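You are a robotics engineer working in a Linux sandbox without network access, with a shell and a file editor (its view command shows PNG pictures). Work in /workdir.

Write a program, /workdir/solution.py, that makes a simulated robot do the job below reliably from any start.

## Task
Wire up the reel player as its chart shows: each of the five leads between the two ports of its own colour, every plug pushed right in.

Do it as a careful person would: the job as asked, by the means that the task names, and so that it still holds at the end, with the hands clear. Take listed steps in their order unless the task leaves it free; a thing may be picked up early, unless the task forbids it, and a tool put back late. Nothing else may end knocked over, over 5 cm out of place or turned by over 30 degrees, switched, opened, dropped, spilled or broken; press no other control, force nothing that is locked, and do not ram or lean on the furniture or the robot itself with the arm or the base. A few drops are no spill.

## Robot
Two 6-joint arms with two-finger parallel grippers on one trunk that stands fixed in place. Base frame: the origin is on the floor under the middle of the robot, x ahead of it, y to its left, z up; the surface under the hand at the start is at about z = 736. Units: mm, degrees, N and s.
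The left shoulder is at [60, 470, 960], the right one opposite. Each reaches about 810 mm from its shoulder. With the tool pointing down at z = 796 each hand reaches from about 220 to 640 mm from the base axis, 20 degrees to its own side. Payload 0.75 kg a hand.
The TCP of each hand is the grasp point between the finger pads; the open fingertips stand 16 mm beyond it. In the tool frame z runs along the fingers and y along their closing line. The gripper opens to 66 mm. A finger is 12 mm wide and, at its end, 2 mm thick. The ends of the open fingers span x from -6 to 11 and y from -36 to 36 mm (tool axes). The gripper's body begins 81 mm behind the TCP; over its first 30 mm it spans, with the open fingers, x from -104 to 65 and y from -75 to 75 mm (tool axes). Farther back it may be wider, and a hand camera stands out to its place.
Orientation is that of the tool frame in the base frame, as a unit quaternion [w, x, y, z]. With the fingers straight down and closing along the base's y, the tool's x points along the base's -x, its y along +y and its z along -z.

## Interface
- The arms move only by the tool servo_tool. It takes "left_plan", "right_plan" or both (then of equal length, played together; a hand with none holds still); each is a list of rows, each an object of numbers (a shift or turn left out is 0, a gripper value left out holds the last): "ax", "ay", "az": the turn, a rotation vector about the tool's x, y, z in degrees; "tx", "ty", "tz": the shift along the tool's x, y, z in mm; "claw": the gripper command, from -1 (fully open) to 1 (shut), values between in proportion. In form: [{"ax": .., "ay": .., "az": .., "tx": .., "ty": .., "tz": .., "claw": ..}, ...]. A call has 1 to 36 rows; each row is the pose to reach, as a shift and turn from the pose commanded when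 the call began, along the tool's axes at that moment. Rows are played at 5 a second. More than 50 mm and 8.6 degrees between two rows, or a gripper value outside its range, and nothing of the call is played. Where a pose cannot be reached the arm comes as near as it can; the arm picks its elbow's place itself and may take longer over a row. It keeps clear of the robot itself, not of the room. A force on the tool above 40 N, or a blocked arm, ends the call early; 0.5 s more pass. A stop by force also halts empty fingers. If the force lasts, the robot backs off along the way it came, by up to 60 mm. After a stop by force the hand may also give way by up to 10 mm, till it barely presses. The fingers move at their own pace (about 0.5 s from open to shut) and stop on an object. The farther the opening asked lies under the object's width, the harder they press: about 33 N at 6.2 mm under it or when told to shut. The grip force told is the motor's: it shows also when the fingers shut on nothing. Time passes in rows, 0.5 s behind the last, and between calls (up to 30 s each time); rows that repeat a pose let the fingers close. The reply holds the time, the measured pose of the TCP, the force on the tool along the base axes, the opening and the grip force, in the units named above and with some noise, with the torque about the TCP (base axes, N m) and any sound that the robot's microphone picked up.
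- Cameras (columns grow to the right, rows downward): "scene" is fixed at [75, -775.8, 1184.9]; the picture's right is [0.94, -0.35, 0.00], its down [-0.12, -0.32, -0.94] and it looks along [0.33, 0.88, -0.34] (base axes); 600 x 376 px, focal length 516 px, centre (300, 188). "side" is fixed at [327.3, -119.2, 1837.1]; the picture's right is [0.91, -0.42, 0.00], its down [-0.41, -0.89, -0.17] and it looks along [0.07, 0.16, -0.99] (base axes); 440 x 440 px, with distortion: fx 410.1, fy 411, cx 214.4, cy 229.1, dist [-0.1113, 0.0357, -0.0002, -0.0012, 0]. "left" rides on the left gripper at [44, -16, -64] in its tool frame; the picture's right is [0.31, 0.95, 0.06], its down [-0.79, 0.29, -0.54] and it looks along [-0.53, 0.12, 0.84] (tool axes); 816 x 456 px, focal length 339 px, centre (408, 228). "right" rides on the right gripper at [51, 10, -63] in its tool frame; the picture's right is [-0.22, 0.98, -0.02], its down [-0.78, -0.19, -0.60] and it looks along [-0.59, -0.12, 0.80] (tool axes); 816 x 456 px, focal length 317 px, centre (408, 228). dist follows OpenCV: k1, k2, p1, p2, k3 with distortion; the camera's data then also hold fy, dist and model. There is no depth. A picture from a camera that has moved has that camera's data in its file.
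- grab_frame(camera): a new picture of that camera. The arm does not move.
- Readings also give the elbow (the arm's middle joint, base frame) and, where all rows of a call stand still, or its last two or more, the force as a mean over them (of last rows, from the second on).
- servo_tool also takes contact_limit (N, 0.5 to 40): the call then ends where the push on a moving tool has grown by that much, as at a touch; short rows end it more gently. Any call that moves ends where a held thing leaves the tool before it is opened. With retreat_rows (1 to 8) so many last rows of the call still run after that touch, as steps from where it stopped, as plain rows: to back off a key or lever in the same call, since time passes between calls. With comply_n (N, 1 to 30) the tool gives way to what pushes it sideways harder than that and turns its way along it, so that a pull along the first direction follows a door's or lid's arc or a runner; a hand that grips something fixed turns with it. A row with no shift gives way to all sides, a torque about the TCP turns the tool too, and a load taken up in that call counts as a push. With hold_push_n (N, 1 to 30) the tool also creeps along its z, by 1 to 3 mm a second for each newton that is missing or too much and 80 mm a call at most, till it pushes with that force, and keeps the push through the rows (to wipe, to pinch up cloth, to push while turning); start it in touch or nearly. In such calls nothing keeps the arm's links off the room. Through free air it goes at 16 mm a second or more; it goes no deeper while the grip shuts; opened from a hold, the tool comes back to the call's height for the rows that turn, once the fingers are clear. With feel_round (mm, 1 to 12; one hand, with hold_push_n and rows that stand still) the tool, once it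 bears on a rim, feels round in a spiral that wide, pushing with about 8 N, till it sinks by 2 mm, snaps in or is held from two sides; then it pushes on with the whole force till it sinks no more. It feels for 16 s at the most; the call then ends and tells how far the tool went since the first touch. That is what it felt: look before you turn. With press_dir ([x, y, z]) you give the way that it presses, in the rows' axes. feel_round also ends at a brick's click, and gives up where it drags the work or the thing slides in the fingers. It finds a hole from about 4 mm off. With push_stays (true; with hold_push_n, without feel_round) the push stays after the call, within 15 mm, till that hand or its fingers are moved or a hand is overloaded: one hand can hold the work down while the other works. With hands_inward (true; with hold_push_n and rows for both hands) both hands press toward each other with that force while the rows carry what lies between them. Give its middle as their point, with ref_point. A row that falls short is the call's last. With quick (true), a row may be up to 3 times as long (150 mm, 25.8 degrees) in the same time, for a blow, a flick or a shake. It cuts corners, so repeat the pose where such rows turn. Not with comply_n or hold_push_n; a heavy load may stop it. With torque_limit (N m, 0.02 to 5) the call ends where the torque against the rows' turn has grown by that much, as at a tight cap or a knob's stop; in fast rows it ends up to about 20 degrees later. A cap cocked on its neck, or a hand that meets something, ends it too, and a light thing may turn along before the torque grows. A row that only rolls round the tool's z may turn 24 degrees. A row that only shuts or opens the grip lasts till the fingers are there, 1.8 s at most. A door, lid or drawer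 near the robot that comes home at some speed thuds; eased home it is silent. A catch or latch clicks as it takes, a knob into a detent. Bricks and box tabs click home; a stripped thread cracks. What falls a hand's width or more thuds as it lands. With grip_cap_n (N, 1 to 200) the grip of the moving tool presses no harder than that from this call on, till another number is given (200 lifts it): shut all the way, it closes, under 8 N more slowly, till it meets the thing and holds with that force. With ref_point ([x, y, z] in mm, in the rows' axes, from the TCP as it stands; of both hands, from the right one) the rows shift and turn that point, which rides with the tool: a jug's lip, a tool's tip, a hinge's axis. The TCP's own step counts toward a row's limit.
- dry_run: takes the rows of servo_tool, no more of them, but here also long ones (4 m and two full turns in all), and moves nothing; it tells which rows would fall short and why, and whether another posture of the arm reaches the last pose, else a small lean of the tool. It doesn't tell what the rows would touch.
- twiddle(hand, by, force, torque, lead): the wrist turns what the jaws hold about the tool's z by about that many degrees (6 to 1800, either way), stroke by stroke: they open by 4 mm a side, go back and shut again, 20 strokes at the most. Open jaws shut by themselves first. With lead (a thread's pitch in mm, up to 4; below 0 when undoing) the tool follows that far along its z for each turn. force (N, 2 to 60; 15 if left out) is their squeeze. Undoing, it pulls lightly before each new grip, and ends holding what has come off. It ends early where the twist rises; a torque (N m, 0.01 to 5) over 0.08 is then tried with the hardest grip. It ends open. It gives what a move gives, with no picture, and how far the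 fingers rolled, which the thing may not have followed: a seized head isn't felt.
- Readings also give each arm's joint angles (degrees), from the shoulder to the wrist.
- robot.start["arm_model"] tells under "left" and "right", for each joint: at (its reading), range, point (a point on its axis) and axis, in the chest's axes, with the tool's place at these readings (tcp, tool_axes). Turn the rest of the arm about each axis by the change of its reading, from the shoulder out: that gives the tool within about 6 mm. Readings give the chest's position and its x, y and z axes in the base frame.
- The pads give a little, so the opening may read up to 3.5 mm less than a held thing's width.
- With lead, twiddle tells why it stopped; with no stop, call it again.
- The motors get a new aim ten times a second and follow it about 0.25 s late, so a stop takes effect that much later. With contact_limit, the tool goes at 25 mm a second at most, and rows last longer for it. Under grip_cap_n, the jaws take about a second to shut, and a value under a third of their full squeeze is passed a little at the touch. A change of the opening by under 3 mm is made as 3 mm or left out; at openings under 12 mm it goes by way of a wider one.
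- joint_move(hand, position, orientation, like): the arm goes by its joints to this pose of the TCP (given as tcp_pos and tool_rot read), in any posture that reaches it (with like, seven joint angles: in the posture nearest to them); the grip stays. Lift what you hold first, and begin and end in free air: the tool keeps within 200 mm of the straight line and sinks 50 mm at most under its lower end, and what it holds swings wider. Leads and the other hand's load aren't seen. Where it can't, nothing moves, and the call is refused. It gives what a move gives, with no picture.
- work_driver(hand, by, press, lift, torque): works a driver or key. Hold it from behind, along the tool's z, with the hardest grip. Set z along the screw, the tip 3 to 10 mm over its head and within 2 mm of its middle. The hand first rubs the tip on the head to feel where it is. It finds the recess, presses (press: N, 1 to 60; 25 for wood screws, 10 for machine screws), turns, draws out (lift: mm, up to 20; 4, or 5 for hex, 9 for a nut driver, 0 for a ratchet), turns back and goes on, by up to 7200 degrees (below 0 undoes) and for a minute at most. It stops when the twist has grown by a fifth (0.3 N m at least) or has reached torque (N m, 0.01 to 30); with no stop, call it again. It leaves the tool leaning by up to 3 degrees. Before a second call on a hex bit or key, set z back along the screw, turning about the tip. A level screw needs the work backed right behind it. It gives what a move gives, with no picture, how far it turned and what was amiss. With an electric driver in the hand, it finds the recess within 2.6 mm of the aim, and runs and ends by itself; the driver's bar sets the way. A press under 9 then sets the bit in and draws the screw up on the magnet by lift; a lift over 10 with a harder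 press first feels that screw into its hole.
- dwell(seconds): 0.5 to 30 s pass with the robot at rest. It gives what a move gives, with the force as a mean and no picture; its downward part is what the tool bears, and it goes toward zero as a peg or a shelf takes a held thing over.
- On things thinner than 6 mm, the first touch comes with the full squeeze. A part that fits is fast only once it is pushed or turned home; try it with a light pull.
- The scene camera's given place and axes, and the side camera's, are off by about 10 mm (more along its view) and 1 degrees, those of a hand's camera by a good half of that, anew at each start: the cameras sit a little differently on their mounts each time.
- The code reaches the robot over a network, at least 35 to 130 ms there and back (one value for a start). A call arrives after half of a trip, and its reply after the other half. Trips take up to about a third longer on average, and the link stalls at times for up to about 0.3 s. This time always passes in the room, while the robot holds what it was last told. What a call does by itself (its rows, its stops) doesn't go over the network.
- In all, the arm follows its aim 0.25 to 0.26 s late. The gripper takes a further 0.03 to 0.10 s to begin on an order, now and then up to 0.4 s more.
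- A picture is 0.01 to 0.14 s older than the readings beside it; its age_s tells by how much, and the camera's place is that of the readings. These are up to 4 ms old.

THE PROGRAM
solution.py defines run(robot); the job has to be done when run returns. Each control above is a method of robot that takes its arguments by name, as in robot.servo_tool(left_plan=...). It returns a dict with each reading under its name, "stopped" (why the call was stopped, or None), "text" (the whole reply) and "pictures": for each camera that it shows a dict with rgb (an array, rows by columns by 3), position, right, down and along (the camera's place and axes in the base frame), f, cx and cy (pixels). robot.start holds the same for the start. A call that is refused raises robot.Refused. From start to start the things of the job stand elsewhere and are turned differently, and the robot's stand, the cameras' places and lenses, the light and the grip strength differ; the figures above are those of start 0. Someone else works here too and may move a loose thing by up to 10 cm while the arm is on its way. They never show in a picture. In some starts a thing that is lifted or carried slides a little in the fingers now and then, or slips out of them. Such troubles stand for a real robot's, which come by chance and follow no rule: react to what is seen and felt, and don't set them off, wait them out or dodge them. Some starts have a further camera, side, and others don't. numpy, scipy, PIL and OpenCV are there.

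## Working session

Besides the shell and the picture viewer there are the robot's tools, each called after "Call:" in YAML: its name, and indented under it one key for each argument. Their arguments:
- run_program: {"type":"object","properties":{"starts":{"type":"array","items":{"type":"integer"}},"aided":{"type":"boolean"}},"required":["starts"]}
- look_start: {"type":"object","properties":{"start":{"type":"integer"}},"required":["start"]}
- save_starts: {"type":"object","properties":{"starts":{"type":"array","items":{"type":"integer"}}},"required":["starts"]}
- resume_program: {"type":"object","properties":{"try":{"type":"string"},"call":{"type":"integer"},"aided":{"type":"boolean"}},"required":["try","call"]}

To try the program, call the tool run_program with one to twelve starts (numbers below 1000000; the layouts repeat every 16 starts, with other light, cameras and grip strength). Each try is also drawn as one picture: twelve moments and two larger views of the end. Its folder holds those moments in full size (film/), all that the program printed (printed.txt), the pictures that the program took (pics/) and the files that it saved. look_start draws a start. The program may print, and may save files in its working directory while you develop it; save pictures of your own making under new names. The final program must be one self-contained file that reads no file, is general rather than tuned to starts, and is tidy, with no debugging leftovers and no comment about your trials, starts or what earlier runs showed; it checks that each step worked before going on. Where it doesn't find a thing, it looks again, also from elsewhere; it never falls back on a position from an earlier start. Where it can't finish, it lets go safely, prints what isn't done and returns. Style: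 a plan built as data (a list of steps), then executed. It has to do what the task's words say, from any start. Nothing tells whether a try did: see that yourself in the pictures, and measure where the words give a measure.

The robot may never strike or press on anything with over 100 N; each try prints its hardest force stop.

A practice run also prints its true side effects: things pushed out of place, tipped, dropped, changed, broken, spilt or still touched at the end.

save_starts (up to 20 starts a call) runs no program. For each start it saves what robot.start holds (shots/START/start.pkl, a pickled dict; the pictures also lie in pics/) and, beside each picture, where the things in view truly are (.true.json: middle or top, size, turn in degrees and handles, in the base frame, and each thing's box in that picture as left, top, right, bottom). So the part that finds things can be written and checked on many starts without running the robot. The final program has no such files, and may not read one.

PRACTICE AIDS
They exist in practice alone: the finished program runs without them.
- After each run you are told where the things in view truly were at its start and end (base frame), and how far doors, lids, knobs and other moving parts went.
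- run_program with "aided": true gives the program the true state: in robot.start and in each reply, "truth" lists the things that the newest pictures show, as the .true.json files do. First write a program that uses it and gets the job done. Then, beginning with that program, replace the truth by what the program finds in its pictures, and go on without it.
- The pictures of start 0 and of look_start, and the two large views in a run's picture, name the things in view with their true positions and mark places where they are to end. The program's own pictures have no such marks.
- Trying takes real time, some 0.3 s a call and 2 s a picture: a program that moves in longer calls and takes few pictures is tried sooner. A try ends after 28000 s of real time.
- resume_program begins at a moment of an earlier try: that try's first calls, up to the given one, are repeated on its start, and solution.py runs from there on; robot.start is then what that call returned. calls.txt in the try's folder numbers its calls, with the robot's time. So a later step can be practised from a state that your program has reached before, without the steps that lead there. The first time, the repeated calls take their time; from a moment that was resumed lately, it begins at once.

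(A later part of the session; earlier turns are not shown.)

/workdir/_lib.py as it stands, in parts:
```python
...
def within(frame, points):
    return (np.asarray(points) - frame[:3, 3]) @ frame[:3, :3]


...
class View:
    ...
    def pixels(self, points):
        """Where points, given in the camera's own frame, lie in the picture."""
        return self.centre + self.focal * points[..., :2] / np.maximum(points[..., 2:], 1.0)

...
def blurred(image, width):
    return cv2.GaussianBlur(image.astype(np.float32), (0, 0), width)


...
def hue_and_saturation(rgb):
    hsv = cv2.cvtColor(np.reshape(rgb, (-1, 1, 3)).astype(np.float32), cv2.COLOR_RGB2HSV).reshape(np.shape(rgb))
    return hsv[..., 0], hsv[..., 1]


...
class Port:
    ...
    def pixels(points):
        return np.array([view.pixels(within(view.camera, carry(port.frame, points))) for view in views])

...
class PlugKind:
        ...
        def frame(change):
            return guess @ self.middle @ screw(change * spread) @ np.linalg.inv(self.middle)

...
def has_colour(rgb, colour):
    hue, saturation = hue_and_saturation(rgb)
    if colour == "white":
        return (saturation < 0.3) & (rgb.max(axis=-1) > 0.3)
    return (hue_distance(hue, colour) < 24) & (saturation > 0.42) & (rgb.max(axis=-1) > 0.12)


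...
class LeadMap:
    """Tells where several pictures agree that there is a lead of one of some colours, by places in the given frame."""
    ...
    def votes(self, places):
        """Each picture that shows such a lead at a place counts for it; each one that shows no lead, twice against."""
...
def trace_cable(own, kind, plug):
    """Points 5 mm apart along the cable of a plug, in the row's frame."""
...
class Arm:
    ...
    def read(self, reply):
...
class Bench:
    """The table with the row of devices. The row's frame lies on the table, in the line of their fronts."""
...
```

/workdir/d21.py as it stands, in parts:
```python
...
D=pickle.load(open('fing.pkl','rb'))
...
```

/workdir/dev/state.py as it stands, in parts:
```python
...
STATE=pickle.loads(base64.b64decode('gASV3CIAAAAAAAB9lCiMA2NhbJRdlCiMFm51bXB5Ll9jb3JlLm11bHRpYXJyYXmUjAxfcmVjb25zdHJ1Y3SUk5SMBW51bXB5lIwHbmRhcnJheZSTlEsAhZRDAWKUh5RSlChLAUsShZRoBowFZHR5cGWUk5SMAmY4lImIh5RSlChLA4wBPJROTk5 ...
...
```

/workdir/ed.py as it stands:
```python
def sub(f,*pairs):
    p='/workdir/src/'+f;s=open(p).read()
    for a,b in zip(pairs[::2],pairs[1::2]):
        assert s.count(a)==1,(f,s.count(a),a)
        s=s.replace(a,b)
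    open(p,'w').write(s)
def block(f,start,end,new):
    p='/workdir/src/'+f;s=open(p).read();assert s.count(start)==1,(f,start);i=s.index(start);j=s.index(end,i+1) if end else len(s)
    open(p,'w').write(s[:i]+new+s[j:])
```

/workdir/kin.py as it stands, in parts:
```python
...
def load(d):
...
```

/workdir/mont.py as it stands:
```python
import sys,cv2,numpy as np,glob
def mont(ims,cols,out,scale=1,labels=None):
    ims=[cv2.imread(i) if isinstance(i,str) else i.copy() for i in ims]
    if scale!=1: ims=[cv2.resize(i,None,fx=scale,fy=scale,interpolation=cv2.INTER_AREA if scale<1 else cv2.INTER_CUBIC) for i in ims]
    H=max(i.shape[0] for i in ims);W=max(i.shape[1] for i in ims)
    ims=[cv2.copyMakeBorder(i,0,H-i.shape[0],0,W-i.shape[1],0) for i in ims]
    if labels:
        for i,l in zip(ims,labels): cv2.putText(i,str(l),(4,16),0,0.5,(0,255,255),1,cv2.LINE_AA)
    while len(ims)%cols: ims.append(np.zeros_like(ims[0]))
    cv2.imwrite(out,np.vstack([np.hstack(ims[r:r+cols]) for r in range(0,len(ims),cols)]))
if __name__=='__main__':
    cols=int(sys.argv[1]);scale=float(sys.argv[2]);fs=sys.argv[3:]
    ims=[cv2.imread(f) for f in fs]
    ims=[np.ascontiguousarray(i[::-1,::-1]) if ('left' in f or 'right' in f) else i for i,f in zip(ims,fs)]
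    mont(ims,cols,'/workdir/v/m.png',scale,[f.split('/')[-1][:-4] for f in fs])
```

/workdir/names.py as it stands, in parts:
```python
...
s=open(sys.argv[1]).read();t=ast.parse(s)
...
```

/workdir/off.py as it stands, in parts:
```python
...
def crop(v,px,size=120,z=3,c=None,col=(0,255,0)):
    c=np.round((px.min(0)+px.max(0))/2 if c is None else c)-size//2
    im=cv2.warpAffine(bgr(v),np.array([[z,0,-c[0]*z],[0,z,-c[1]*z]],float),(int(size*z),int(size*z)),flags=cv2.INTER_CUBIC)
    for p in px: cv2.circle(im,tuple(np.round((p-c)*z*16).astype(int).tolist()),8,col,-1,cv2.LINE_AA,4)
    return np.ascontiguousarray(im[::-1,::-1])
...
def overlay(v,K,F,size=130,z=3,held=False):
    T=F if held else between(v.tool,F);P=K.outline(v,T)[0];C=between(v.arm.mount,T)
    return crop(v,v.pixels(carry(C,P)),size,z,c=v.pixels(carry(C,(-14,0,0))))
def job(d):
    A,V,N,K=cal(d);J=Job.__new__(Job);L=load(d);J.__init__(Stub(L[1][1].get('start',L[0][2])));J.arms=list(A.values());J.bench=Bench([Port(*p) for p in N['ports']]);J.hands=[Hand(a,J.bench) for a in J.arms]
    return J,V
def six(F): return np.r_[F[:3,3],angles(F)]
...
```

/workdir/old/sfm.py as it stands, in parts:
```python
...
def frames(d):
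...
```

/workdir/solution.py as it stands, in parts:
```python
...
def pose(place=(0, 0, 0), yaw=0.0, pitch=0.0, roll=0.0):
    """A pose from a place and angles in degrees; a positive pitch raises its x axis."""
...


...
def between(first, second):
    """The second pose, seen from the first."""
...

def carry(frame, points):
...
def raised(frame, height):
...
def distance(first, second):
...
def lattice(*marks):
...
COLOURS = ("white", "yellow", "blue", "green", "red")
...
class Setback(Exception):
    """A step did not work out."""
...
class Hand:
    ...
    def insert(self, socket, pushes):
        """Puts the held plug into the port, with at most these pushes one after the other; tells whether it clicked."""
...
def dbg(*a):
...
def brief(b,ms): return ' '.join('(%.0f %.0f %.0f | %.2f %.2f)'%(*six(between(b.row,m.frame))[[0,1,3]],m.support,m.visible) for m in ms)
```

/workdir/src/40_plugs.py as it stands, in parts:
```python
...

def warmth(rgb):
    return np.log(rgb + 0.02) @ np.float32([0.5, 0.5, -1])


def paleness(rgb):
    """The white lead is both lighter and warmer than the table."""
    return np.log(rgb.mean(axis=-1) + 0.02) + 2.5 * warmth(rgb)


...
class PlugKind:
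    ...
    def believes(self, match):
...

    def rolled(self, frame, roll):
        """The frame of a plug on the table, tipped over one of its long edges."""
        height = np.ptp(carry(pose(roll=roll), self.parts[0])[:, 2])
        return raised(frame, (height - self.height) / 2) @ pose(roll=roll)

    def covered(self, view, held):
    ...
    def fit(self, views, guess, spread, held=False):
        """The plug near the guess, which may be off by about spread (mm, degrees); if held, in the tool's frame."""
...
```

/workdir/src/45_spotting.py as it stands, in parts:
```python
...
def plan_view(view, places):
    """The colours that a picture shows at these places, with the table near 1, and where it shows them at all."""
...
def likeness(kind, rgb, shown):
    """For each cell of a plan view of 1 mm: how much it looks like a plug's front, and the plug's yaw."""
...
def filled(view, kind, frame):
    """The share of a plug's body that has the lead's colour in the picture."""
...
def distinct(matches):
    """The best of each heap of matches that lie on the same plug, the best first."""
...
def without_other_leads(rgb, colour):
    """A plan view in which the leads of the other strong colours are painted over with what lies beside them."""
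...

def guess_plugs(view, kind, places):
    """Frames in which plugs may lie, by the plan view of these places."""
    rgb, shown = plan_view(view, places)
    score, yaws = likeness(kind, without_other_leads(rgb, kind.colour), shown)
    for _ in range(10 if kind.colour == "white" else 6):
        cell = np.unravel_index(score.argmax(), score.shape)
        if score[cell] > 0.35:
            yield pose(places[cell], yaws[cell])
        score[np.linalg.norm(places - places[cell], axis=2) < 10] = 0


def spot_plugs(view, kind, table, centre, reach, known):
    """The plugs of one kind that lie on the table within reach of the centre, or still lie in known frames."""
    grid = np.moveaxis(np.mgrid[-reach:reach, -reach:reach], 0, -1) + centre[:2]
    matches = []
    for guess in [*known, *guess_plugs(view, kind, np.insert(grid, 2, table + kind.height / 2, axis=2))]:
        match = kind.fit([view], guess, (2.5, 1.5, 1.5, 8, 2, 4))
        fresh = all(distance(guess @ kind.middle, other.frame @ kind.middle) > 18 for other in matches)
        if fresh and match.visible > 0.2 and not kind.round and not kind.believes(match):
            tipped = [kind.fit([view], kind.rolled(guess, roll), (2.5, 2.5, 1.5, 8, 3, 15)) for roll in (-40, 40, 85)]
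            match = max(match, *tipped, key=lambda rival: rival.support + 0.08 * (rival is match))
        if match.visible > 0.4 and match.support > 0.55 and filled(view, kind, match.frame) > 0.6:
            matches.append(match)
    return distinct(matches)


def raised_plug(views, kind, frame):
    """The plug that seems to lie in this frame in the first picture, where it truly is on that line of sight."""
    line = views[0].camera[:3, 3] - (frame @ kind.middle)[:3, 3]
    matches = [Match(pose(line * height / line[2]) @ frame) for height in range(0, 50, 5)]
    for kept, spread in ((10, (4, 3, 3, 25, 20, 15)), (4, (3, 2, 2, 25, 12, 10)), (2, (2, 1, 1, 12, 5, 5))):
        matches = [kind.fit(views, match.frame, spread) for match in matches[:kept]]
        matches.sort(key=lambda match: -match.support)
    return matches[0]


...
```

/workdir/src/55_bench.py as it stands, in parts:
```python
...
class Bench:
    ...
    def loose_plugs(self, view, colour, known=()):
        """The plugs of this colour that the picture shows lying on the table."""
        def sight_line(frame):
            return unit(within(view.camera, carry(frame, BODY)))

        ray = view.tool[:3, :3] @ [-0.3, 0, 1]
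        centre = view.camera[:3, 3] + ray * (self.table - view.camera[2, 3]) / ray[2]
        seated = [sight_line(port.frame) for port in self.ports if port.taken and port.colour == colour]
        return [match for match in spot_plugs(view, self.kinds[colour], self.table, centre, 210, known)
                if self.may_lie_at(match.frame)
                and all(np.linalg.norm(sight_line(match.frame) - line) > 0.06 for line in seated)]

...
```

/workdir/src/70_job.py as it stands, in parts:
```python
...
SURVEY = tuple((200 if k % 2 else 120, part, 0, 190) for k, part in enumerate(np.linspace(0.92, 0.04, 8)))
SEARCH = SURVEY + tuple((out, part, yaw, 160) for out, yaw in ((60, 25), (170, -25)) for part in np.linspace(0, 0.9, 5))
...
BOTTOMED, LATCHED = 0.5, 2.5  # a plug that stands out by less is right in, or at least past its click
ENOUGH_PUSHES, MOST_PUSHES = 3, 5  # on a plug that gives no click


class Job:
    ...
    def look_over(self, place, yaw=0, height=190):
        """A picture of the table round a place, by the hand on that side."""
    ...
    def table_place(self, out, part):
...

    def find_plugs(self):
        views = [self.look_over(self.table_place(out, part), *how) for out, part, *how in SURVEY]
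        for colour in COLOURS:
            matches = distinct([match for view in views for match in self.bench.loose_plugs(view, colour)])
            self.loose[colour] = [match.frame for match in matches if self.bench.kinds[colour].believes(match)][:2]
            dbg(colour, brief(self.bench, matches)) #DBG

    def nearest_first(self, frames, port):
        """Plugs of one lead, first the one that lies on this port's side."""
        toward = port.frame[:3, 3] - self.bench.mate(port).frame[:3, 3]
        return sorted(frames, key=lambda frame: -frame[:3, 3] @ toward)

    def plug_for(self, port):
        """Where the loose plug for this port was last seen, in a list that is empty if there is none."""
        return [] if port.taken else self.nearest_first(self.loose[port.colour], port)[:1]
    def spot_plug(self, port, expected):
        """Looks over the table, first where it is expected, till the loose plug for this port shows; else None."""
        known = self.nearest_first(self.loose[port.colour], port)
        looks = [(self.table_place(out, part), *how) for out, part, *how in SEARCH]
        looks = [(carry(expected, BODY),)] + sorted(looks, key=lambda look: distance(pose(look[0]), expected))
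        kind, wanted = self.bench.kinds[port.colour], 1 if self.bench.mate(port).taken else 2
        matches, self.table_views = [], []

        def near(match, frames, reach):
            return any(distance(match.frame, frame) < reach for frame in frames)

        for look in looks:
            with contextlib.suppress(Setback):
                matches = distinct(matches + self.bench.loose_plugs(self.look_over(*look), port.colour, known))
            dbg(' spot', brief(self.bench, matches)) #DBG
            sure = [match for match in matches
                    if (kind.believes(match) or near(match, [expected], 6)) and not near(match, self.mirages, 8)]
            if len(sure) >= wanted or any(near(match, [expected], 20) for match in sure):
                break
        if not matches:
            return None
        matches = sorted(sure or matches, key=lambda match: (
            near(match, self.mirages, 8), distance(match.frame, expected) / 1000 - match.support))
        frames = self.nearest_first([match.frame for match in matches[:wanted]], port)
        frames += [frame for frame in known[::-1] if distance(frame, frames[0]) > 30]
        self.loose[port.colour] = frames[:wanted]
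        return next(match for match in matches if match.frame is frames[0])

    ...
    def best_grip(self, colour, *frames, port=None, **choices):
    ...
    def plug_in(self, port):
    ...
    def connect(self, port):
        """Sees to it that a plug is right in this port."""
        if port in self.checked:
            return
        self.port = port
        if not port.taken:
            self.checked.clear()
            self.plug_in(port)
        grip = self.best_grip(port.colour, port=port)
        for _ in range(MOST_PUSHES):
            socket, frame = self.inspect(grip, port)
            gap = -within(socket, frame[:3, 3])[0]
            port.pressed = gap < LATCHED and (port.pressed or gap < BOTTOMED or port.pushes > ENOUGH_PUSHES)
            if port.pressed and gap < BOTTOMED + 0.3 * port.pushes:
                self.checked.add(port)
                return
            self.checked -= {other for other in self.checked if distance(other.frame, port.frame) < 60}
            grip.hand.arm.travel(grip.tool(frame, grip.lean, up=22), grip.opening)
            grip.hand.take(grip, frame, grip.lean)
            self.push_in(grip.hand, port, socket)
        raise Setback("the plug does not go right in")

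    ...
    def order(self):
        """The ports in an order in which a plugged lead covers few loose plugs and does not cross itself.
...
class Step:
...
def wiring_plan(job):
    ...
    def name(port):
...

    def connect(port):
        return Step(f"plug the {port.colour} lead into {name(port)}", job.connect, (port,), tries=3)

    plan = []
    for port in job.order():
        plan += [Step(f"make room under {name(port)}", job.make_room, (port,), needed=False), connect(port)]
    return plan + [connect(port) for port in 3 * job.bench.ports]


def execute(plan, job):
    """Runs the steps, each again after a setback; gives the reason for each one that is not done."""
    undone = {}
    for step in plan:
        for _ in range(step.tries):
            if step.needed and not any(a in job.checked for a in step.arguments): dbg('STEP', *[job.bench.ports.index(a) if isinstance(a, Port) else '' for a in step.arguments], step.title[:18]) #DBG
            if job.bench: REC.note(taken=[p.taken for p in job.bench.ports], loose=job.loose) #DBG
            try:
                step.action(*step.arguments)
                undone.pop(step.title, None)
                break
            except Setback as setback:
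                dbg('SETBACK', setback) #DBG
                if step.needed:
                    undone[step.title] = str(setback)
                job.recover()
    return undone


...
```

```bash
cd /workdir && cp -r src old/src_030 && grep -n "paleness\|spot_plugs\|guess_plugs" src/* && cat ed.py && ls src && cat > e.py <<'E'
from ed import *
sub('src/40_plugs.py','''def paleness(rgb):
    """The white lead is both lighter and warmer than the table."""
    return np.log(rgb.mean(axis=-1) + 0.02) + 2.5 * warmth(rgb)
''','''def paleness(rgb):
    """The white lead is lighter than the table, and warmer on its shaded side."""
    return np.log(rgb.mean(axis=-1) + 0.02) + 0.6 * warmth(rgb)
''','''    def rolled(self, frame, roll):
        """The frame of a plug on the table, tipped over one of its long edges."""
        height = np.ptp(carry(pose(roll=roll), self.parts[0])[:, 2])
        return raised(frame, (height - self.height) / 2) @ pose(roll=roll)
''','''    def look_alikes(self, frame):
        """Other frames in which a plug on the table covers the same place: back to front, or tipped over an edge."""
        if self.round:
            yield frame @ pose((-self.length, 0, 0), 180)
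        for roll in () if self.round else (-40, 40, 85):
            height = np.ptp(carry(pose(roll=roll), self.parts[0])[:, 2])
            yield raised(frame, (height - self.height) / 2) @ pose(roll=roll)
''','''def warmth(rgb):''','''def crossed(first, second):
    """Whether the cables cross close behind two plugs."""
    ways = np.linalg.pinv(np.c_[-first[:2, 0], second[:2, 0]]) @ (second - first)[:2, 3]
    return ways.min() > 0 and ways.sum() < 200 and first[:3, 0] @ second[:3, 0] < 0.98


def warmth(rgb):''')
block('src/45_spotting.py','def guess_plugs','def raised_plug','''def guess_plugs(view, kind, places):
    """Frames in which plugs may lie, by the plan view of these places; the likeliest first."""
    rgb, shown = plan_view(view, places)
    score, yaws = likeness(kind, without_other_leads(rgb, kind.colour), shown)
    while score.max() > 0.35:
        cell = np.unravel_index(score.argmax(), score.shape)
        yield pose(places[cell], yaws[cell])
        score[np.linalg.norm(places - places[cell], axis=2) < 10] = 0


def spot_plugs(view, kind, guesses):
    """The plugs of one kind that the picture shows at or near these frames."""
    matches = []
    for guess in guesses:
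        match = kind.fit([view], guess, (2.5, 1.5, 1.5, 8, 2, 4))
        fresh = all(distance(guess @ kind.middle, other.frame @ kind.middle) > 18 for other in matches)
        if fresh and match.visible > 0.2 and not kind.believes(match):
            rivals = [kind.fit([view], frame, (2.5, 2.5, 1.5, 8, 3, 15)) for frame in kind.look_alikes(guess)]
            match = max(match, *rivals, key=lambda rival: rival.support + 0.08 * (rival is match))
        if match.visible > 0.4 and match.support > 0.55 and filled(view, kind, match.frame) > 0.6:
            matches.append(match)
    return distinct(matches)


''')
sub('src/55_bench.py','''        seated = [sight_line(port.frame) for port in self.ports if port.taken and port.colour == colour]
        return [match for match in spot_plugs(view, self.kinds[colour], self.table, centre, 210, known)
''','''        kind, steps = self.kinds[colour], np.arange(-210, 210)
        places = centre + lattice(steps, steps, [kind.height / 2])[:, :, 0]
        guesses = itertools.islice(filter(self.may_lie_at, guess_plugs(view, kind, places)), 8)
        seated = [sight_line(port.frame) for port in self.ports if port.taken and port.colour == colour]
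        return [match for match in spot_plugs(view, kind, [*known, *guesses])
''')
block('src/70_job.py','    def find_plugs','    def nearest_first','''    def find_plugs(self):
        """Looks over the whole table, and again from elsewhere for the leads of which a plug has not shown."""
        matches = {colour: [] for colour in COLOURS}
        for count, (out, part, *how) in enumerate(SEARCH):
            sought = [colour for colour in COLOURS if count < len(SURVEY) or len(self.loose[colour]) < 2]
            if not sought:
                break
            view = self.look_over(self.table_place(out, part), *how)
            for colour in sought:
                matches[colour] += filter(self.bench.kinds[colour].believes, self.bench.loose_plugs(view, colour))
                self.loose[colour] = [match.frame for match in distinct(matches[colour])[:2]]
        for colour in COLOURS: dbg(colour, brief(self.bench, distinct(matches[colour]))) #DBG

''')
sub('src/70_job.py','''        frames += [frame for frame in known[::-1] if''','''        if len(frames) == 2 and known and crossed(*frames):  # the end that was drawn across the other lies on top
            frames.sort(key=lambda frame: -min(distance(frame, earlier) for earlier in known))
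        frames += [frame for frame in known[::-1] if''',
'''        if port in self.checked:
            return
        self.port = port
        if not port.taken:
            self.checked.clear()
            self.plug_in(port)
        grip = self.best_grip(port.colour, port=port)
''','''        self.port = port
        if not port.taken:
            self.checked.clear()
            self.plug_in(port)
        self.seat(port)

    def seat(self, port):
        """Looks at the plug in this port, and pushes it on till it is right in."""
        if port in self.checked:
            return
        if not port.taken:
            raise Setback("the port is empty")
        self.port = port
        grip = self.best_grip(port.colour, port=port)
''',
'''    def connect(port):
        return Step(f"plug the {port.colour} lead into {name(port)}", job.connect, (port,), tries=3)

    plan = []
    for port in job.order():
        plan += [Step(f"make room under {name(port)}", job.make_room, (port,), needed=False), connect(port)]
    return plan + [connect(port) for port in 3 * job.bench.ports]
''','''    def step(action, port):
        return Step(f"plug the {port.colour} lead into {name(port)}", action, (port,), tries=3)

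    plan = []
    for port in job.order():
        plan += [Step(f"make room under {name(port)}", job.make_room, (port,), needed=False), step(job.connect, port)]
    return plan + [step(action, port) for action in [*ROUNDS * [job.connect], job.seat] for port in job.bench.ports]
''','''ENOUGH_PUSHES, MOST_PUSHES = 3, 5  # on a plug that gives no click
''','''ENOUGH_PUSHES, MOST_PUSHES = 3, 5  # on a plug that gives no click
ROUNDS = 4  # over all ports, for plugs that were left out or have come loose
''')
E
python3 e.py; grep -n "rolled(" src/* dev/*; grep -n "def lattice" -A4 src/*; python3 build.py && python3 names.py solution.py; cat mkres.py; cat build.py; ls dev
```

```text
src/40_plugs.py:52:def paleness(rgb):
src/45_spotting.py:26:    pale = np.where(hue_and_saturation(rgb)[1] < 0.3, paleness(blurred(rgb, 0.7)), -0.1)
src/45_spotting.py:79:def guess_plugs(view, kind, places):
src/45_spotting.py:90:def spot_plugs(view, kind, table, centre, reach, known):
src/45_spotting.py:94:    for guess in [*known, *guess_plugs(view, kind, np.insert(grid, 2, table + kind.height / 2, axis=2))]:
src/55_bench.py:63:        return [match for match in spot_plugs(view, self.kinds[colour], self.table, centre, 210, known)
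def sub(f,*pairs):
    p='/workdir/src/'+f;s=open(p).read()
    for a,b in zip(pairs[::2],pairs[1::2]):
        assert s.count(a)==1,(f,s.count(a),a)
        s=s.replace(a,b)
    open(p,'w').write(s)
def block(f,start,end,new):
    p='/workdir/src/'+f;s=open(p).read();assert s.count(start)==1,(f,start);i=s.index(start);j=s.index(end,i+1) if end else len(s)
    open(p,'w').write(s[:i]+new+s[j:])
10_geometry.py
20_pictures.py
25_fingers.py
30_ports.py
35_calibration.py
40_plugs.py
45_spotting.py
50_arm.py
55_bench.py
60_handling.py
70_job.py
src/40_plugs.py:99:    def rolled(self, frame, roll):
src/45_spotting.py:98:            tipped = [kind.fit([view], kind.rolled(guess, roll), (2.5, 2.5, 1.5, 8, 3, 15)) for roll in (-40, 40, 85)]
src/10_geometry.py:86:def lattice(*marks):
src/10_geometry.py-87-    return np.stack(np.meshgrid(*marks, indexing="ij"), axis=-1)
src/10_geometry.py-88-
src/10_geometry.py-89-
src/10_geometry.py-90-def softened(errors, tolerance):
undefined set()
unused {'run'}
attrs set only set()
long []
"""mkres.py RUN CALL -> dev/state.py : calibration and aims at that moment"""
import sys,base64
from off import *
L=load(glob.glob('runs/'+sys.argv[1]+'*')[0]);N=int(sys.argv[2]);st=L[0][2];A={h:Arm(Stub(st),h) for h in('left','right')};n=0;notes={}
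for name,kw,o in L:
    n+=name not in('note','start')
    if n>N: break
    if name=='note': notes.update(kw)
    if name=='joint_move':
        w,x,y,z=kw['orientation'];A[kw['hand']].aim=pose_from_axes(kw['position'],Rotation.from_quat([x,y,z,w]).as_matrix().T)
    for h,a in A.items():
        if h+'_plan' in kw:
            r=kw[h+'_plan'][-1];a.aim=a.aim@screw(np.array([r.get(k,0) for k in("tx","ty","tz","ax","ay","az")])*DEGREES)
notes.update(aims=[a.aim for a in A.values()],start={k:v for k,v in st.items() if k!='truth'})
open('dev/state.py','w').write('import base64\nSTATE=pickle.loads(base64.b64decode(%r))\n'%base64.b64encode(pickle.dumps(notes)).decode()+'''
def restore(robot):
    now=robot.start;robot=Rec(robot);robot.start=STATE['start'];job=Job(robot);REC.note(**STATE)
    for a,(c,m,t),aim in zip(job.arms,STATE['cal'],STATE['aims']):
        a.correction,a.mount,a.tint,a.model=c,m,t,a.chain.corrected(c);a.read(now if 'left_tcp_pos' in now else robot.dwell(seconds=.5));a.goal=a.joints;a.aim=aim
    job.bench=Bench([Port(*p) for p in STATE['ports']]);job.hands=[Hand(a,job.bench) for a in job.arms]
    for p,t in zip(job.bench.ports,STATE.get('taken',())): p.taken=p.clicked=t
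    job.loose=STATE.get('loose',job.loose)
    return robot,job
''')
"""build.py -> clean solution.py; build.py dev [extra...] -> with #DBG lines and logging"""
import glob,sys,re
def source(debug=True):
    s='\n\n'.join(open(f).read().rstrip('\n')+'\n' for f in sorted(glob.glob('/workdir/src/*.py')))
    return s if debug else ''.join(l for l in s.splitlines(True) if '#DBG' not in l)
if __name__=='__main__':
    a=sys.argv[1:]
    open('/workdir/solution.py','w').write(source(bool(a))+''.join('\n\n'+open(f'/workdir/dev/{x}.py').read() for x in (['rec']+[x for x in a if x!='dev'] if a else [])))
e1.py
e2.py
e3.py
e4.py
e5.py
e6.py
e7.py
e8.py
e9.py
go.py
pk.py
rec.py
rock.py
setup.py
state.pyTraceback (most recent call last):
  File "/workdir/e.py", line 2, in <module>
    sub('src/40_plugs.py','''def paleness(rgb):
    ~~~^^^^^^^^^^^^^^^^^^^^^^^^^^^^^^^^^^^^^^^^
        """The white lead is both lighter and warmer than the table."""
        ^^^^^^^^^^^^^^^^^^^^^^^^^^^^^^^^^^^^^^^^^^^^^^^^^^^^^^^^^^^^^^^
    ...<20 lines>...
    
    
    def warmth(rgb):''')
    ^^^^^^^^^^^^^^^^^^^^
  File "/workdir/ed.py", line 2, in sub
    p='/workdir/src/'+f;s=open(p).read()
                          ~~~~^^^
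FileNotFoundError: [Errno 2] No such file or directory: '/workdir/src/src/40_plugs.py'
```

```bash
cd /workdir && sed -i "s#'src/#'#g" e.py && cat >> e.py <<'E'
sub('70_job.py','undone[step.title] = str(setback)','undone.setdefault(step.title, str(setback))')
E
python3 e.py; grep -n "rolled(" src/* dev/*; python3 build.py && python3 names.py solution.py; cat dev/go.py; cat > d42.py <<'E'
from off import *
import collections,_lib
S=pickle.load(open('v/white.pkl','rb'));part=int(sys.argv[1])
S=[s for i,s in enumerate(S) if s[4]!='survey' or i%5==0 or '122' in s[0]][part::2]
t=time.time();c=collections.Counter()
for d,B,v,F,tag in S:
    K=B.kinds['white'];M=[m for m in B.loose_plugs(v,'white') if K.believes(m)]
    for f in F:
        hit=any(distance(m.frame,f)<8 for m in M);c[tag,hit]+=1
        if not hit and tag!='survey': print('miss',d,v.n,six(between(B.row,f))[[0,1,3]],brief(B,M),flush=True)
    X=[m for m in M if all(distance(m.frame,f)>8 for f in F) and m.support<.8]
    if X: print('extra',d,v.n,tag,brief(B,X),flush=True)
print(c,time.time()-t,len(S))
E
export OPENBLAS_NUM_THREADS=1; (timeout 560 python3 d42.py 0 > v/a.txt 2>&1 &) ; sleep 3; timeout 560 python3 d42.py 1 > v/b.txt; sleep 10; cat v/a.txt v/b.txt
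```

```text
undefined set()
unused {'run'}
attrs set only set()
long []
def run(robot):
    robot,job=restore(robot)
    for p in job.bench.ports: p.pressed=p.taken
    todo=[p for p in job.bench.ports if not p.taken]
    undone=execute([s for s in wiring_plan(job) if s.arguments[0] in todo],job)
    job.clear_hands();print(undone)
miss 022_start27 622 [-100.55   73.92  -26.21] (-106 -34 -29 | 0.91 1.00) (-136 89 160 | 0.76 0.71)
extra 022_start27 622 later (-136 89 160 | 0.76 0.71)
miss 022_start27 699 [-118.07  -33.75  -78.64] 
extra 022_start34 517 later (-133 199 18 | 0.79 1.00)
extra 022_start36 425 later (-124 207 14 | 0.76 0.97)
miss 022_start36 571 [-123.7   211.21   18.78] 
extra 023_start36 431 later (-124 207 14 | 0.72 0.99)
extra 023_start38 118 survey (-55 34 18 | 0.68 0.74)
extra 023_start52 510 later (-124 207 15 | 0.75 0.98)
extra 024_start11210 347 later (-16 218 -10 | 0.78 1.00)
extra 024_start1603 663 later (-73 196 -0 | 0.80 1.00)
extra 024_start19202 449 later (-132 199 18 | 0.76 1.00)
extra 024_start4805 361 later (-101 157 21 | 0.78 1.00)
extra 029_start102 288 later (-45 38 22 | 0.80 1.00)
extra 029_start111 505 later (-89 124 21 | 0.74 1.00)
extra 030_start113 484 later (-98 221 -6 | 0.77 0.94)
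extra 030_start114 481 later (-132 199 18 | 0.78 1.00)
miss 030_start122 1590 [-66.54 356.77  16.72] 
miss 030_start122 476 [-16.93 224.7  -37.07] 
miss 030_start122 1188 [-17.51 224.3  -37.68] 
miss 030_start122 1194 [-17.44 224.82 -36.33] (-42 243 143 | 0.68 0.43)
extra 030_start122 1194 hard (-42 243 143 | 0.68 0.43)
extra 030_start125 349 later (-93 163 35 | 0.71 1.00)
Counter({('later', True): 84, ('survey', True): 49, ('survey', False): 10, ('hard', True): 9, ('later', False): 4, ('hard', False): 3}) 161.7036533355713 135
miss 022_start27 696 [-117.88  -33.51  -78.56] 
extra 022_start29 340 later (-92 163 34 | 0.75 1.00)
miss 022_start36 568 [-123.66  210.6    16.89] 
miss 022_start36 574 [-123.94  210.7    18.07] 
extra 023_start48 561 later (-163 159 37 | 0.78 1.00)
extra 024_start3204 486 later (-125 208 16 | 0.69 1.00)
extra 024_start9609 366 later (-39 14 10 | 0.80 1.00)
extra 029_start104 118 survey (-40 291 5 | 0.66 0.79)
extra 029_start105 408 later (-40 14 10 | 0.79 1.00)
extra 029_start110 533 later (-56 204 15 | 0.78 1.00)
extra 030_start112 672 later (-145 10 28 | 0.66 0.66)
extra 030_start113 481 later (-98 222 -5 | 0.79 0.88)
miss 030_start116 888 [-123.08  210.97   18.54] 
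miss 030_start122 480 [-17.39 224.17 -37.73] 
miss 030_start122 486 [-17.06 223.9  -37.84] 
miss 030_start122 518 [-16.98 223.92 -38.52] 
extra 030_start125 346 later (-93 163 35 | 0.77 1.00)
extra 030_start127 444 later (-89 126 22 | 0.72 1.00)
Counter({('later', True): 85, ('survey', True): 46, ('survey', False): 13, ('hard', True): 8, ('later', False): 4, ('hard', False): 3}) 162.56131792068481 135
```

```bash
cd /workdir && cat > d43.py <<'E'
from off import *
import _lib,types
old=types.ModuleType('old');sys.modules['old']=old
exec('\n\n'.join(open(f).read() for f in sorted(glob.glob('old/src_030/*.py'))),old.__dict__)
S=pickle.load(open('v/white.pkl','rb'));ims=[];L=[]
for d,B,v,F,tag in S:
    if (d,v.n) in [('022_start27',622),('022_start27',696),('022_start36',568),('022_start36',574),('030_start116',888),('030_start122',1590),('030_start122',1194),('030_start112',672),('029_start104',118),('023_start38',118)]:
        K=B.kinds['white'];M=B.loose_plugs(v,'white');O=old.Bench(B.ports)
        print(d,v.n,[six(between(B.row,f))[[0,1,3]].round() for f in F],'\n  new',brief(B,M),'\n  old',brief(B,O.loose_plugs(v,'white')))
        m=[m for m in M if m.support<.8];ims.append(overlay(v,K,m[0].frame if m else F[0],100,3));L.append(d[9:]+':%d'%v.n)
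mont(ims,5,'v/m.png',1,L)
E
OPENBLAS_NUM_THREADS=1 python3 d43.py
```

```text
022_start27 622 [array([-101.,   74.,  -26.])] 
  new (-106 -34 -29 | 0.91 1.00) (-136 89 160 | 0.76 0.71) 
  old (-106 -34 -29 | 0.91 1.00) (-100 74 -27 | 0.75 0.88)
022_start27 696 [array([-118.,  -34.,  -79.])] 
  new (-116 -33 -76 | 0.62 1.00) 
  old 
022_start36 568 [array([-124.,  211.,   17.])] 
  new (-41 100 -177 | 0.59 0.52) 
  old (-41 100 -177 | 0.59 0.52)
022_start36 574 [array([-124.,  211.,   18.])] 
  new  
  old (-124 211 18 | 0.65 0.87)
023_start38 118 [array([-95., 102.,  21.]), array([-44.,  39.,  22.])] 
  new (-95 102 21 | 0.66 1.00) (-55 34 18 | 0.68 0.74) 
  old (-95 102 21 | 0.68 1.00) (-55 34 18 | 0.68 0.74)
029_start104 118 [array([-30., 216.,  -4.]), array([-25., 288.,  -3.])] 
  new (-30 216 -4 | 0.93 1.00) (-40 291 5 | 0.66 0.79) 
  old (-30 216 -4 | 0.93 1.00)
030_start112 672 [array([-164.,  162.,   45.])] 
  new (-164 162 45 | 0.77 1.00) (-145 10 28 | 0.66 0.66) 
  old (-164 162 45 | 0.77 1.00)
030_start116 888 [array([-123.,  211.,   19.])] 
  new (-178 189 -159 | 0.56 0.74) 
  old 
030_start122 1590 [array([-67., 357.,  17.])] 
  new  
  old 
030_start122 1194 [array([-17., 225., -36.])] 
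  new (-42 243 143 | 0.68 0.43) 
  old 
```

View /workdir/v/m.png

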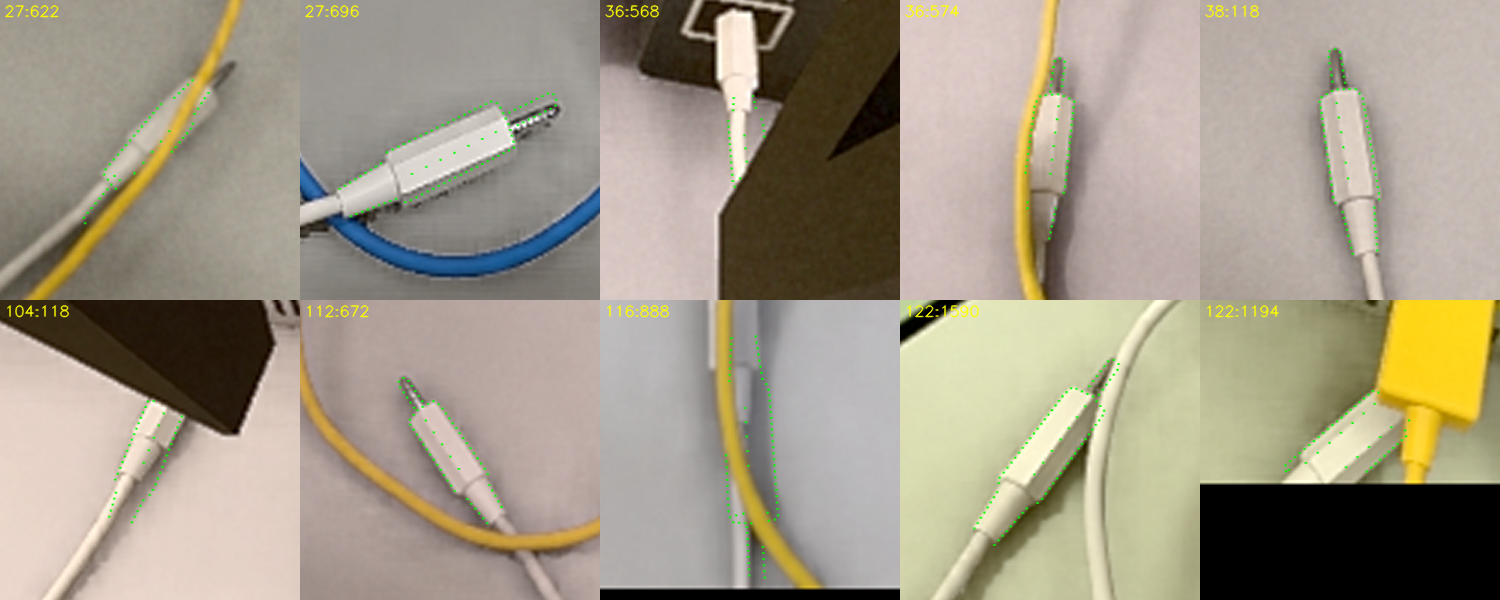

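```bash
cd /workdir && cat > e.py <<'E'
from ed import *
sub('40_plugs.py','''        """Other frames in which a plug on the table covers the same place: back to front, or tipped over an edge."""
        if self.round:
''','''        """Other frames of a plug on the same place of the table: turned to face ahead, or tipped over an edge."""
        if self.round and frame[0, 0] < 0:
''')
E
python3 e.py; OPENBLAS_NUM_THREADS=1 python3 d43.py | grep -v old; cat > d44.py <<'E'
from off import *
import _lib,types
old=types.ModuleType('old');sys.modules['old']=old
exec('\n\n'.join(open(f).read() for f in sorted(glob.glob('old/src_030/*.py'))),old.__dict__)
for d in sorted(glob.glob('runs/02[89]_*')+glob.glob('runs/030_*')):
    n=0;D=[]
    for name,kw,o in load(d):
        n+=name not in('note','start')
        if name=='note' and 'drag' in kw and 'cal' not in kw: D.append((n,kw['drag']))
    if not D: continue
    J,V=job(d);B=J.bench
    for n,(c,f) in D[:14 if '122' in d else 3]:
        vs=[V[k] for k in sorted(V) if k<=n][-5:]
        if c=='white' and '122' in d: f=B.row@pose((-18,224,5),-40)
        print(d[5:],n,c,*[(lambda H:(len(H),np.round(np.mean([h[2] for h in H] or [0]),2).item()))(list(fn(vs,B.kinds[c],f,B.row))) for fn in (old.cable_holds,cable_holds)],flush=True)
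E
OPENBLAS_NUM_THREADS=1 python3 d44.py
```

```text
028_start9609 16 blue (18, 0.22) (18, 0.22)
028_start9609 47 blue (15, 0.47) (13, 0.46)
028_start9609 100 blue (22, 0.18) (22, 0.13)
029_start100 605 white (12, 0.0) (0, 0.0)
029_start101 774 red (22, 0.04) (22, 0.05)
029_start105 796 blue (15, 0.48) (15, 0.39)
029_start105 826 blue (12, 0.41) (12, 0.41)
029_start106 1086 blue (21, 0.08) (21, 0.07)
030_start117 813 red (22, 0.06) (22, 0.06)
030_start121 753 blue (18, 0.12) (19, 0.13)
030_start121 804 blue (19, 0.08) (20, 0.08)
030_start121 1044 green (22, 0.13) (22, 0.19)
030_start122 518 white (0, 0.0) (7, 0.67)
030_start122 590 white (0, 0.0) (8, 0.68)
030_start122 665 white (1, 0.27) (16, 0.11)
030_start122 930 red (22, 0.0) (22, 0.0)
030_start122 1200 white (3, 0.0) (11, 0.01)
030_start122 1218 white (1, 0.04) (22, 0.03)
030_start122 1233 white (1, 0.02) (20, 0.01)
030_start122 1322 white (2, 0.12) (15, 0.08)
030_start122 1401 white (2, 0.0) (13, 0.0)
030_start122 1419 white (0, 0.0) (18, 0.04)
030_start122 1440 white (4, 0.22) (18, 0.09)
030_start122 1522 white (3, 0.01) (20, 0.01)Traceback (most recent call last):
  File "/workdir/d43.py", line 8, in <module>
    K=B.kinds['white'];M=B.loose_plugs(v,'white');O=old.Bench(B.ports)
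                         ~~~~~~~~~~~~~^^^^^^^^^^^
  File "/workdir/_lib.py", line 1153, in loose_plugs
    return [match for match in spot_plugs(view, kind, [*known, *guesses])
                               ~~~~~~~~~~^^^^^^^^^^^^^^^^^^^^^^^^^^^^^^^^
  File "/workdir/_lib.py", line 839, in spot_plugs
    match = max(match, *rivals, key=lambda rival: rival.support + 0.08 * (rival is match))
TypeError: 'Match' object is not iterable
```

```bash
cd /workdir && cat > e.py <<'E'
from ed import *
sub('45_spotting.py','max(match, *rivals, key','max([match, *rivals], key')
E
python3 e.py; cat > d45.py <<'E'
from off import *
import _lib
def mk(ws):
    def lead_mask(rgb, colour):
        if colour != "white":
            return np.float32(has_colour(rgb, colour))
        disc = cv2.getStructuringElement(cv2.MORPH_ELLIPSE, (21, 21));b=blurred(rgb,0.7);r=[]
        for w in ws:
            pale = np.where(hue_and_saturation(rgb)[1] < 0.3, np.log(b.mean(axis=-1) + 0.02) + w * warmth(b), -0.1)
            r.append(cv2.morphologyEx(pale, cv2.MORPH_TOPHAT, disc))
        return np.tanh(np.max(r,0) / 0.15) * has_colour(rgb, colour)
    return lead_mask
d='runs/029_start100';n=0
for name,kw,o in load(d):
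    n+=name not in('note','start')
    if name=='note' and 'drag' in kw: N,(c,f)=n,kw['drag']
J,V=job(d);B=J.bench;vs=[V[k] for k in sorted(V) if k<=N][-5:];ims=[];L=[]
for ws in [(2.5,),(.6,),(1.2,),(0,2.5)]:
    _lib.lead_mask=mk(ws);own=LeadMap(vs,[c],B.row);P=trace_cable(own,B.kinds[c],between(B.row,f));print(ws,own.votes(P).round(1))
    if ws in [(2.5,),(.6,)]:
      for v,im in zip(vs,own.images):
        px=v.pixels(within(v.camera,carry(B.row,P)));ims.append(crop(v,px,150,2,c=px[4]));L.append(str(ws))
mont(ims,5,'v/m.png',1,L)
E
OPENBLAS_NUM_THREADS=1 python3 d45.py
```

```text
(2.5,) [ 1.3  0.8  1.8  1.6  2.2  2.   2.2  2.2  1.7  2.6  1.9  2.   1.5  1.5  0.7  0.7  0.9  0.9 -0.   0.   0.  -0.  -0.   0.7  1.3 -2.2]
(0.6,) [-0.  -0.2 -0.2  0.4  0.1  0.3  0.6 -0.2  0.4 -0.2 -0.1 -0.1 -0.2 -0.1 -0.1 -0.  -0.  -0.  -0.  -0.   0.   0.   0.   0.   0.   0. ]
(1.2,) [ 0.8  0.3  0.6  0.8  1.4  0.7  1.8  1.3  0.6  1.6  1.   1.   0.1  0.2 -0.1 -0.  -0.  -0.1 -0.   0.   0.   0.   0.   0.   0.   0. ]
(0, 2.5) [ 1.3  0.8  1.3  1.8  2.3  2.1  2.4  2.3  1.8  2.6  1.8  2.2  1.7  1.7  0.9  0.7  1.   1.3 -0.2 -0.  -0.   0.  -0.  -0.1  1.9 -1.7]
```

View /workdir/v/m.png

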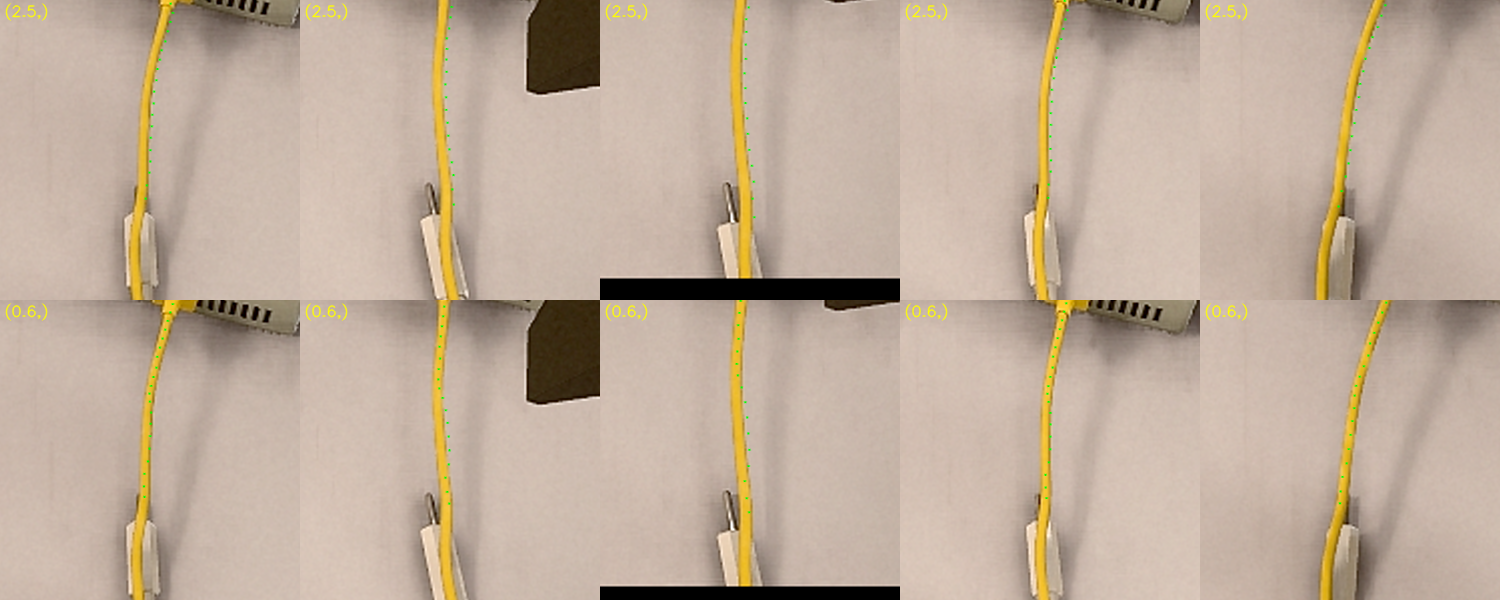

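```bash
cd /workdir && export OPENBLAS_NUM_THREADS=1; python3 d43.py | grep -v old; python3 mkres.py 030_start121 931 && python3 build.py dev state go && python3 - <<'E'
import re,pickle,base64,sys
sys.path.insert(0,'.')
import solution as s
print({c:[f[:2,3].round() for f in v] for c,v in s.STATE['loose'].items()},s.STATE['taken'])
E
```

```text
022_start27 622 [array([-101.,   74.,  -26.])] 
  new (-106 -34 -29 | 0.91 1.00) (-136 89 160 | 0.76 0.71) 
022_start27 696 [array([-118.,  -34.,  -79.])] 
  new (-116 -33 -76 | 0.62 1.00) 
022_start36 568 [array([-124.,  211.,   17.])] 
  new (-41 100 -177 | 0.59 0.52) 
022_start36 574 [array([-124.,  211.,   18.])] 
  new  
023_start38 118 [array([-95., 102.,  21.]), array([-44.,  39.,  22.])] 
  new (-95 102 21 | 0.66 1.00) (-55 34 18 | 0.68 0.74) 
029_start104 118 [array([-30., 216.,  -4.]), array([-25., 288.,  -3.])] 
  new (-30 216 -4 | 0.93 1.00) (-40 291 5 | 0.66 0.79) 
030_start112 672 [array([-164.,  162.,   45.])] 
  new (-164 162 45 | 0.77 1.00) (-145 10 28 | 0.66 0.66) 
030_start116 888 [array([-123.,  211.,   19.])] 
  new (-178 189 -159 | 0.56 0.74) 
030_start122 1590 [array([-67., 357.,  17.])] 
  new  
030_start122 1194 [array([-17., 225., -36.])] 
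  new (-42 243 143 | 0.68 0.43) 
{'white': [], 'yellow': [], 'blue': [], 'green': [array([426.0, -294.0]), array([454.0, -230.0])], 'red': []} [True, True, True, True, True, False, True, True, False, True]
```

Call:
resume_program:
  try: "030_start121"
  call: 931

```text
start 121: the program ran to its end; ended at 1452 s after 161 calls; force stops 3, the hardest at 40 N; side effects: none; picture: runs/031_start121/film.png
truly, at the start (base frame, mm): red sound lead middle [319.0, -190.0, 744.0]; red sound plug middle [396.0, -89.0, 745.0], turned -54.0 degrees; red sound plug middle [440.0, -149.0, 745.0], turned -58.0 degrees; blue usb lead middle [276.0, -35.0, 744.0]; blue usb plug middle [381.0, 32.0, 745.0], turned -74.0 degrees; blue usb plug middle [400.0, -38.0, 745.0], turned -74.0 degrees; white sound lead middle [332.0, 21.0, 743.0]; white sound plug middle [443.0, 83.0, 745.0], turned -77.0 degrees; white sound plug middle [459.0, 13.0, 745.0], turned -77.0 degrees; green power lead middle [312.0, -219.0, 744.0]; green power plug middle [438.0, -229.0, 747.0], turned -108.0 degrees; green power plug middle [411.0, -292.0, 746.0], turned -110.0 degrees; yellow video lead middle [300.0, 215.0, 743.0]; yellow video plug middle [385.0, 306.0, 746.0], turned -60.0 degrees; yellow video plug middle [422.0, 244.0, 746.0], turned -60.0 degrees; tiny paintbrush middle [306.0, -450.0, 784.0], turned 93.0 degrees
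truly, at the end (base frame, mm): red sound lead middle [408.0, -180.0, 761.0]; red sound plug middle [501.0, -63.0, 781.0], turned -87.0 degrees; red sound plug middle [515.0, -320.0, 781.0], turned -88.0 degrees; blue usb lead middle [388.0, -44.0, 758.0]; blue usb plug middle [494.0, 29.0, 781.0], turned -87.0 degrees; blue usb plug middle [502.0, -139.0, 781.0], turned -91.0 degrees; white sound lead middle [378.0, 234.0, 760.0]; white sound plug middle [482.0, 349.0, 781.0], turned -87.0 degrees; white sound plug middle [492.0, 122.0, 781.0], turned -86.0 degrees; green power lead middle [398.0, -148.0, 762.0]; green power plug middle [497.0, -17.0, 781.0], turned -86.0 degrees; green power plug middle [507.0, -228.0, 782.0], turned -88.0 degrees; yellow video lead middle [374.0, 150.0, 758.0]; yellow video plug middle [485.0, 227.0, 781.0], turned -87.0 degrees; yellow video plug middle [492.0, 76.0, 781.0], turned -87.0 degrees; tiny paintbrush middle [306.0, -450.0, 784.0], turned 93.0 degrees
{}
```

```bash
cd /workdir; ./lq 031_start121 | cut -c1-170; python3 build.py && python3 names.py solution.py; wc -l solution.py
```

```text
[0] STEP 5 plug the green lea
[5]  spot (-91 -310 -8 | 0.82 0.95) (-65 -373 -49 | 0.79 1.00)
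[8]  second 0.79 0.88 0.89 [-66.1 -371.9 5.6 -49.1 -9.0 -8.0]
[26]  lies [-66.0 -372.4 5.5 -49.5 -9.4 0.4]
[26]  grip right 40 -13 0 16 -10
[36]  shut 11.4 -0.4 [0.7 0.0 -1.9 0.0 -8.0 2.0]
[41]  held [1.0 -0.2 -2.5 0.1 -8.7 0.8] 0.88 0.89 
[52]  held [0.3 -0.1 -2.0 0.1 -7.8 0.7] 0.86 0.88 
[55]  held [-0.5 0.0 -1.7 -0.1 -7.8 0.0] 0.90 0.92 
[67]  PRESS green right 40 push 16.0 [-0.0 -0.0 -1.0] True
[77] STEP 8 plug the green lea
[81]  spot (-78 -335 -49 | 0.92 1.00)
[84]  second 0.92 0.93 0.95 [-77.6 -334.6 4.9 -47.2 -3.9 19.1]
[102]  lies [-77.9 -336.1 5.2 -49.1 -1.8 0.3]
[102]  grip right 30 -13 0 14 -2
[112]  shut 11.0 -0.8 [-0.3 0.0 -0.7 0.0 -0.2 5.6]
[117]  held [0.4 -0.2 -1.2 -0.2 -1.0 5.4] 0.80 0.82 
[126]  held [-0.7 -0.0 -0.4 -0.1 0.6 4.8] 0.90 0.92 
[129]  held [-0.9 -0.0 -0.3 -0.3 0.3 6.3] 0.93 0.93 
[141]  PRESS green right 30 push 20.0 [-0.3 -0.2 0.3] True
[151] STEP 5 plug the green lea
undefined set()
unused {'run'}
attrs set only set()
long []
1973 solution.py
```

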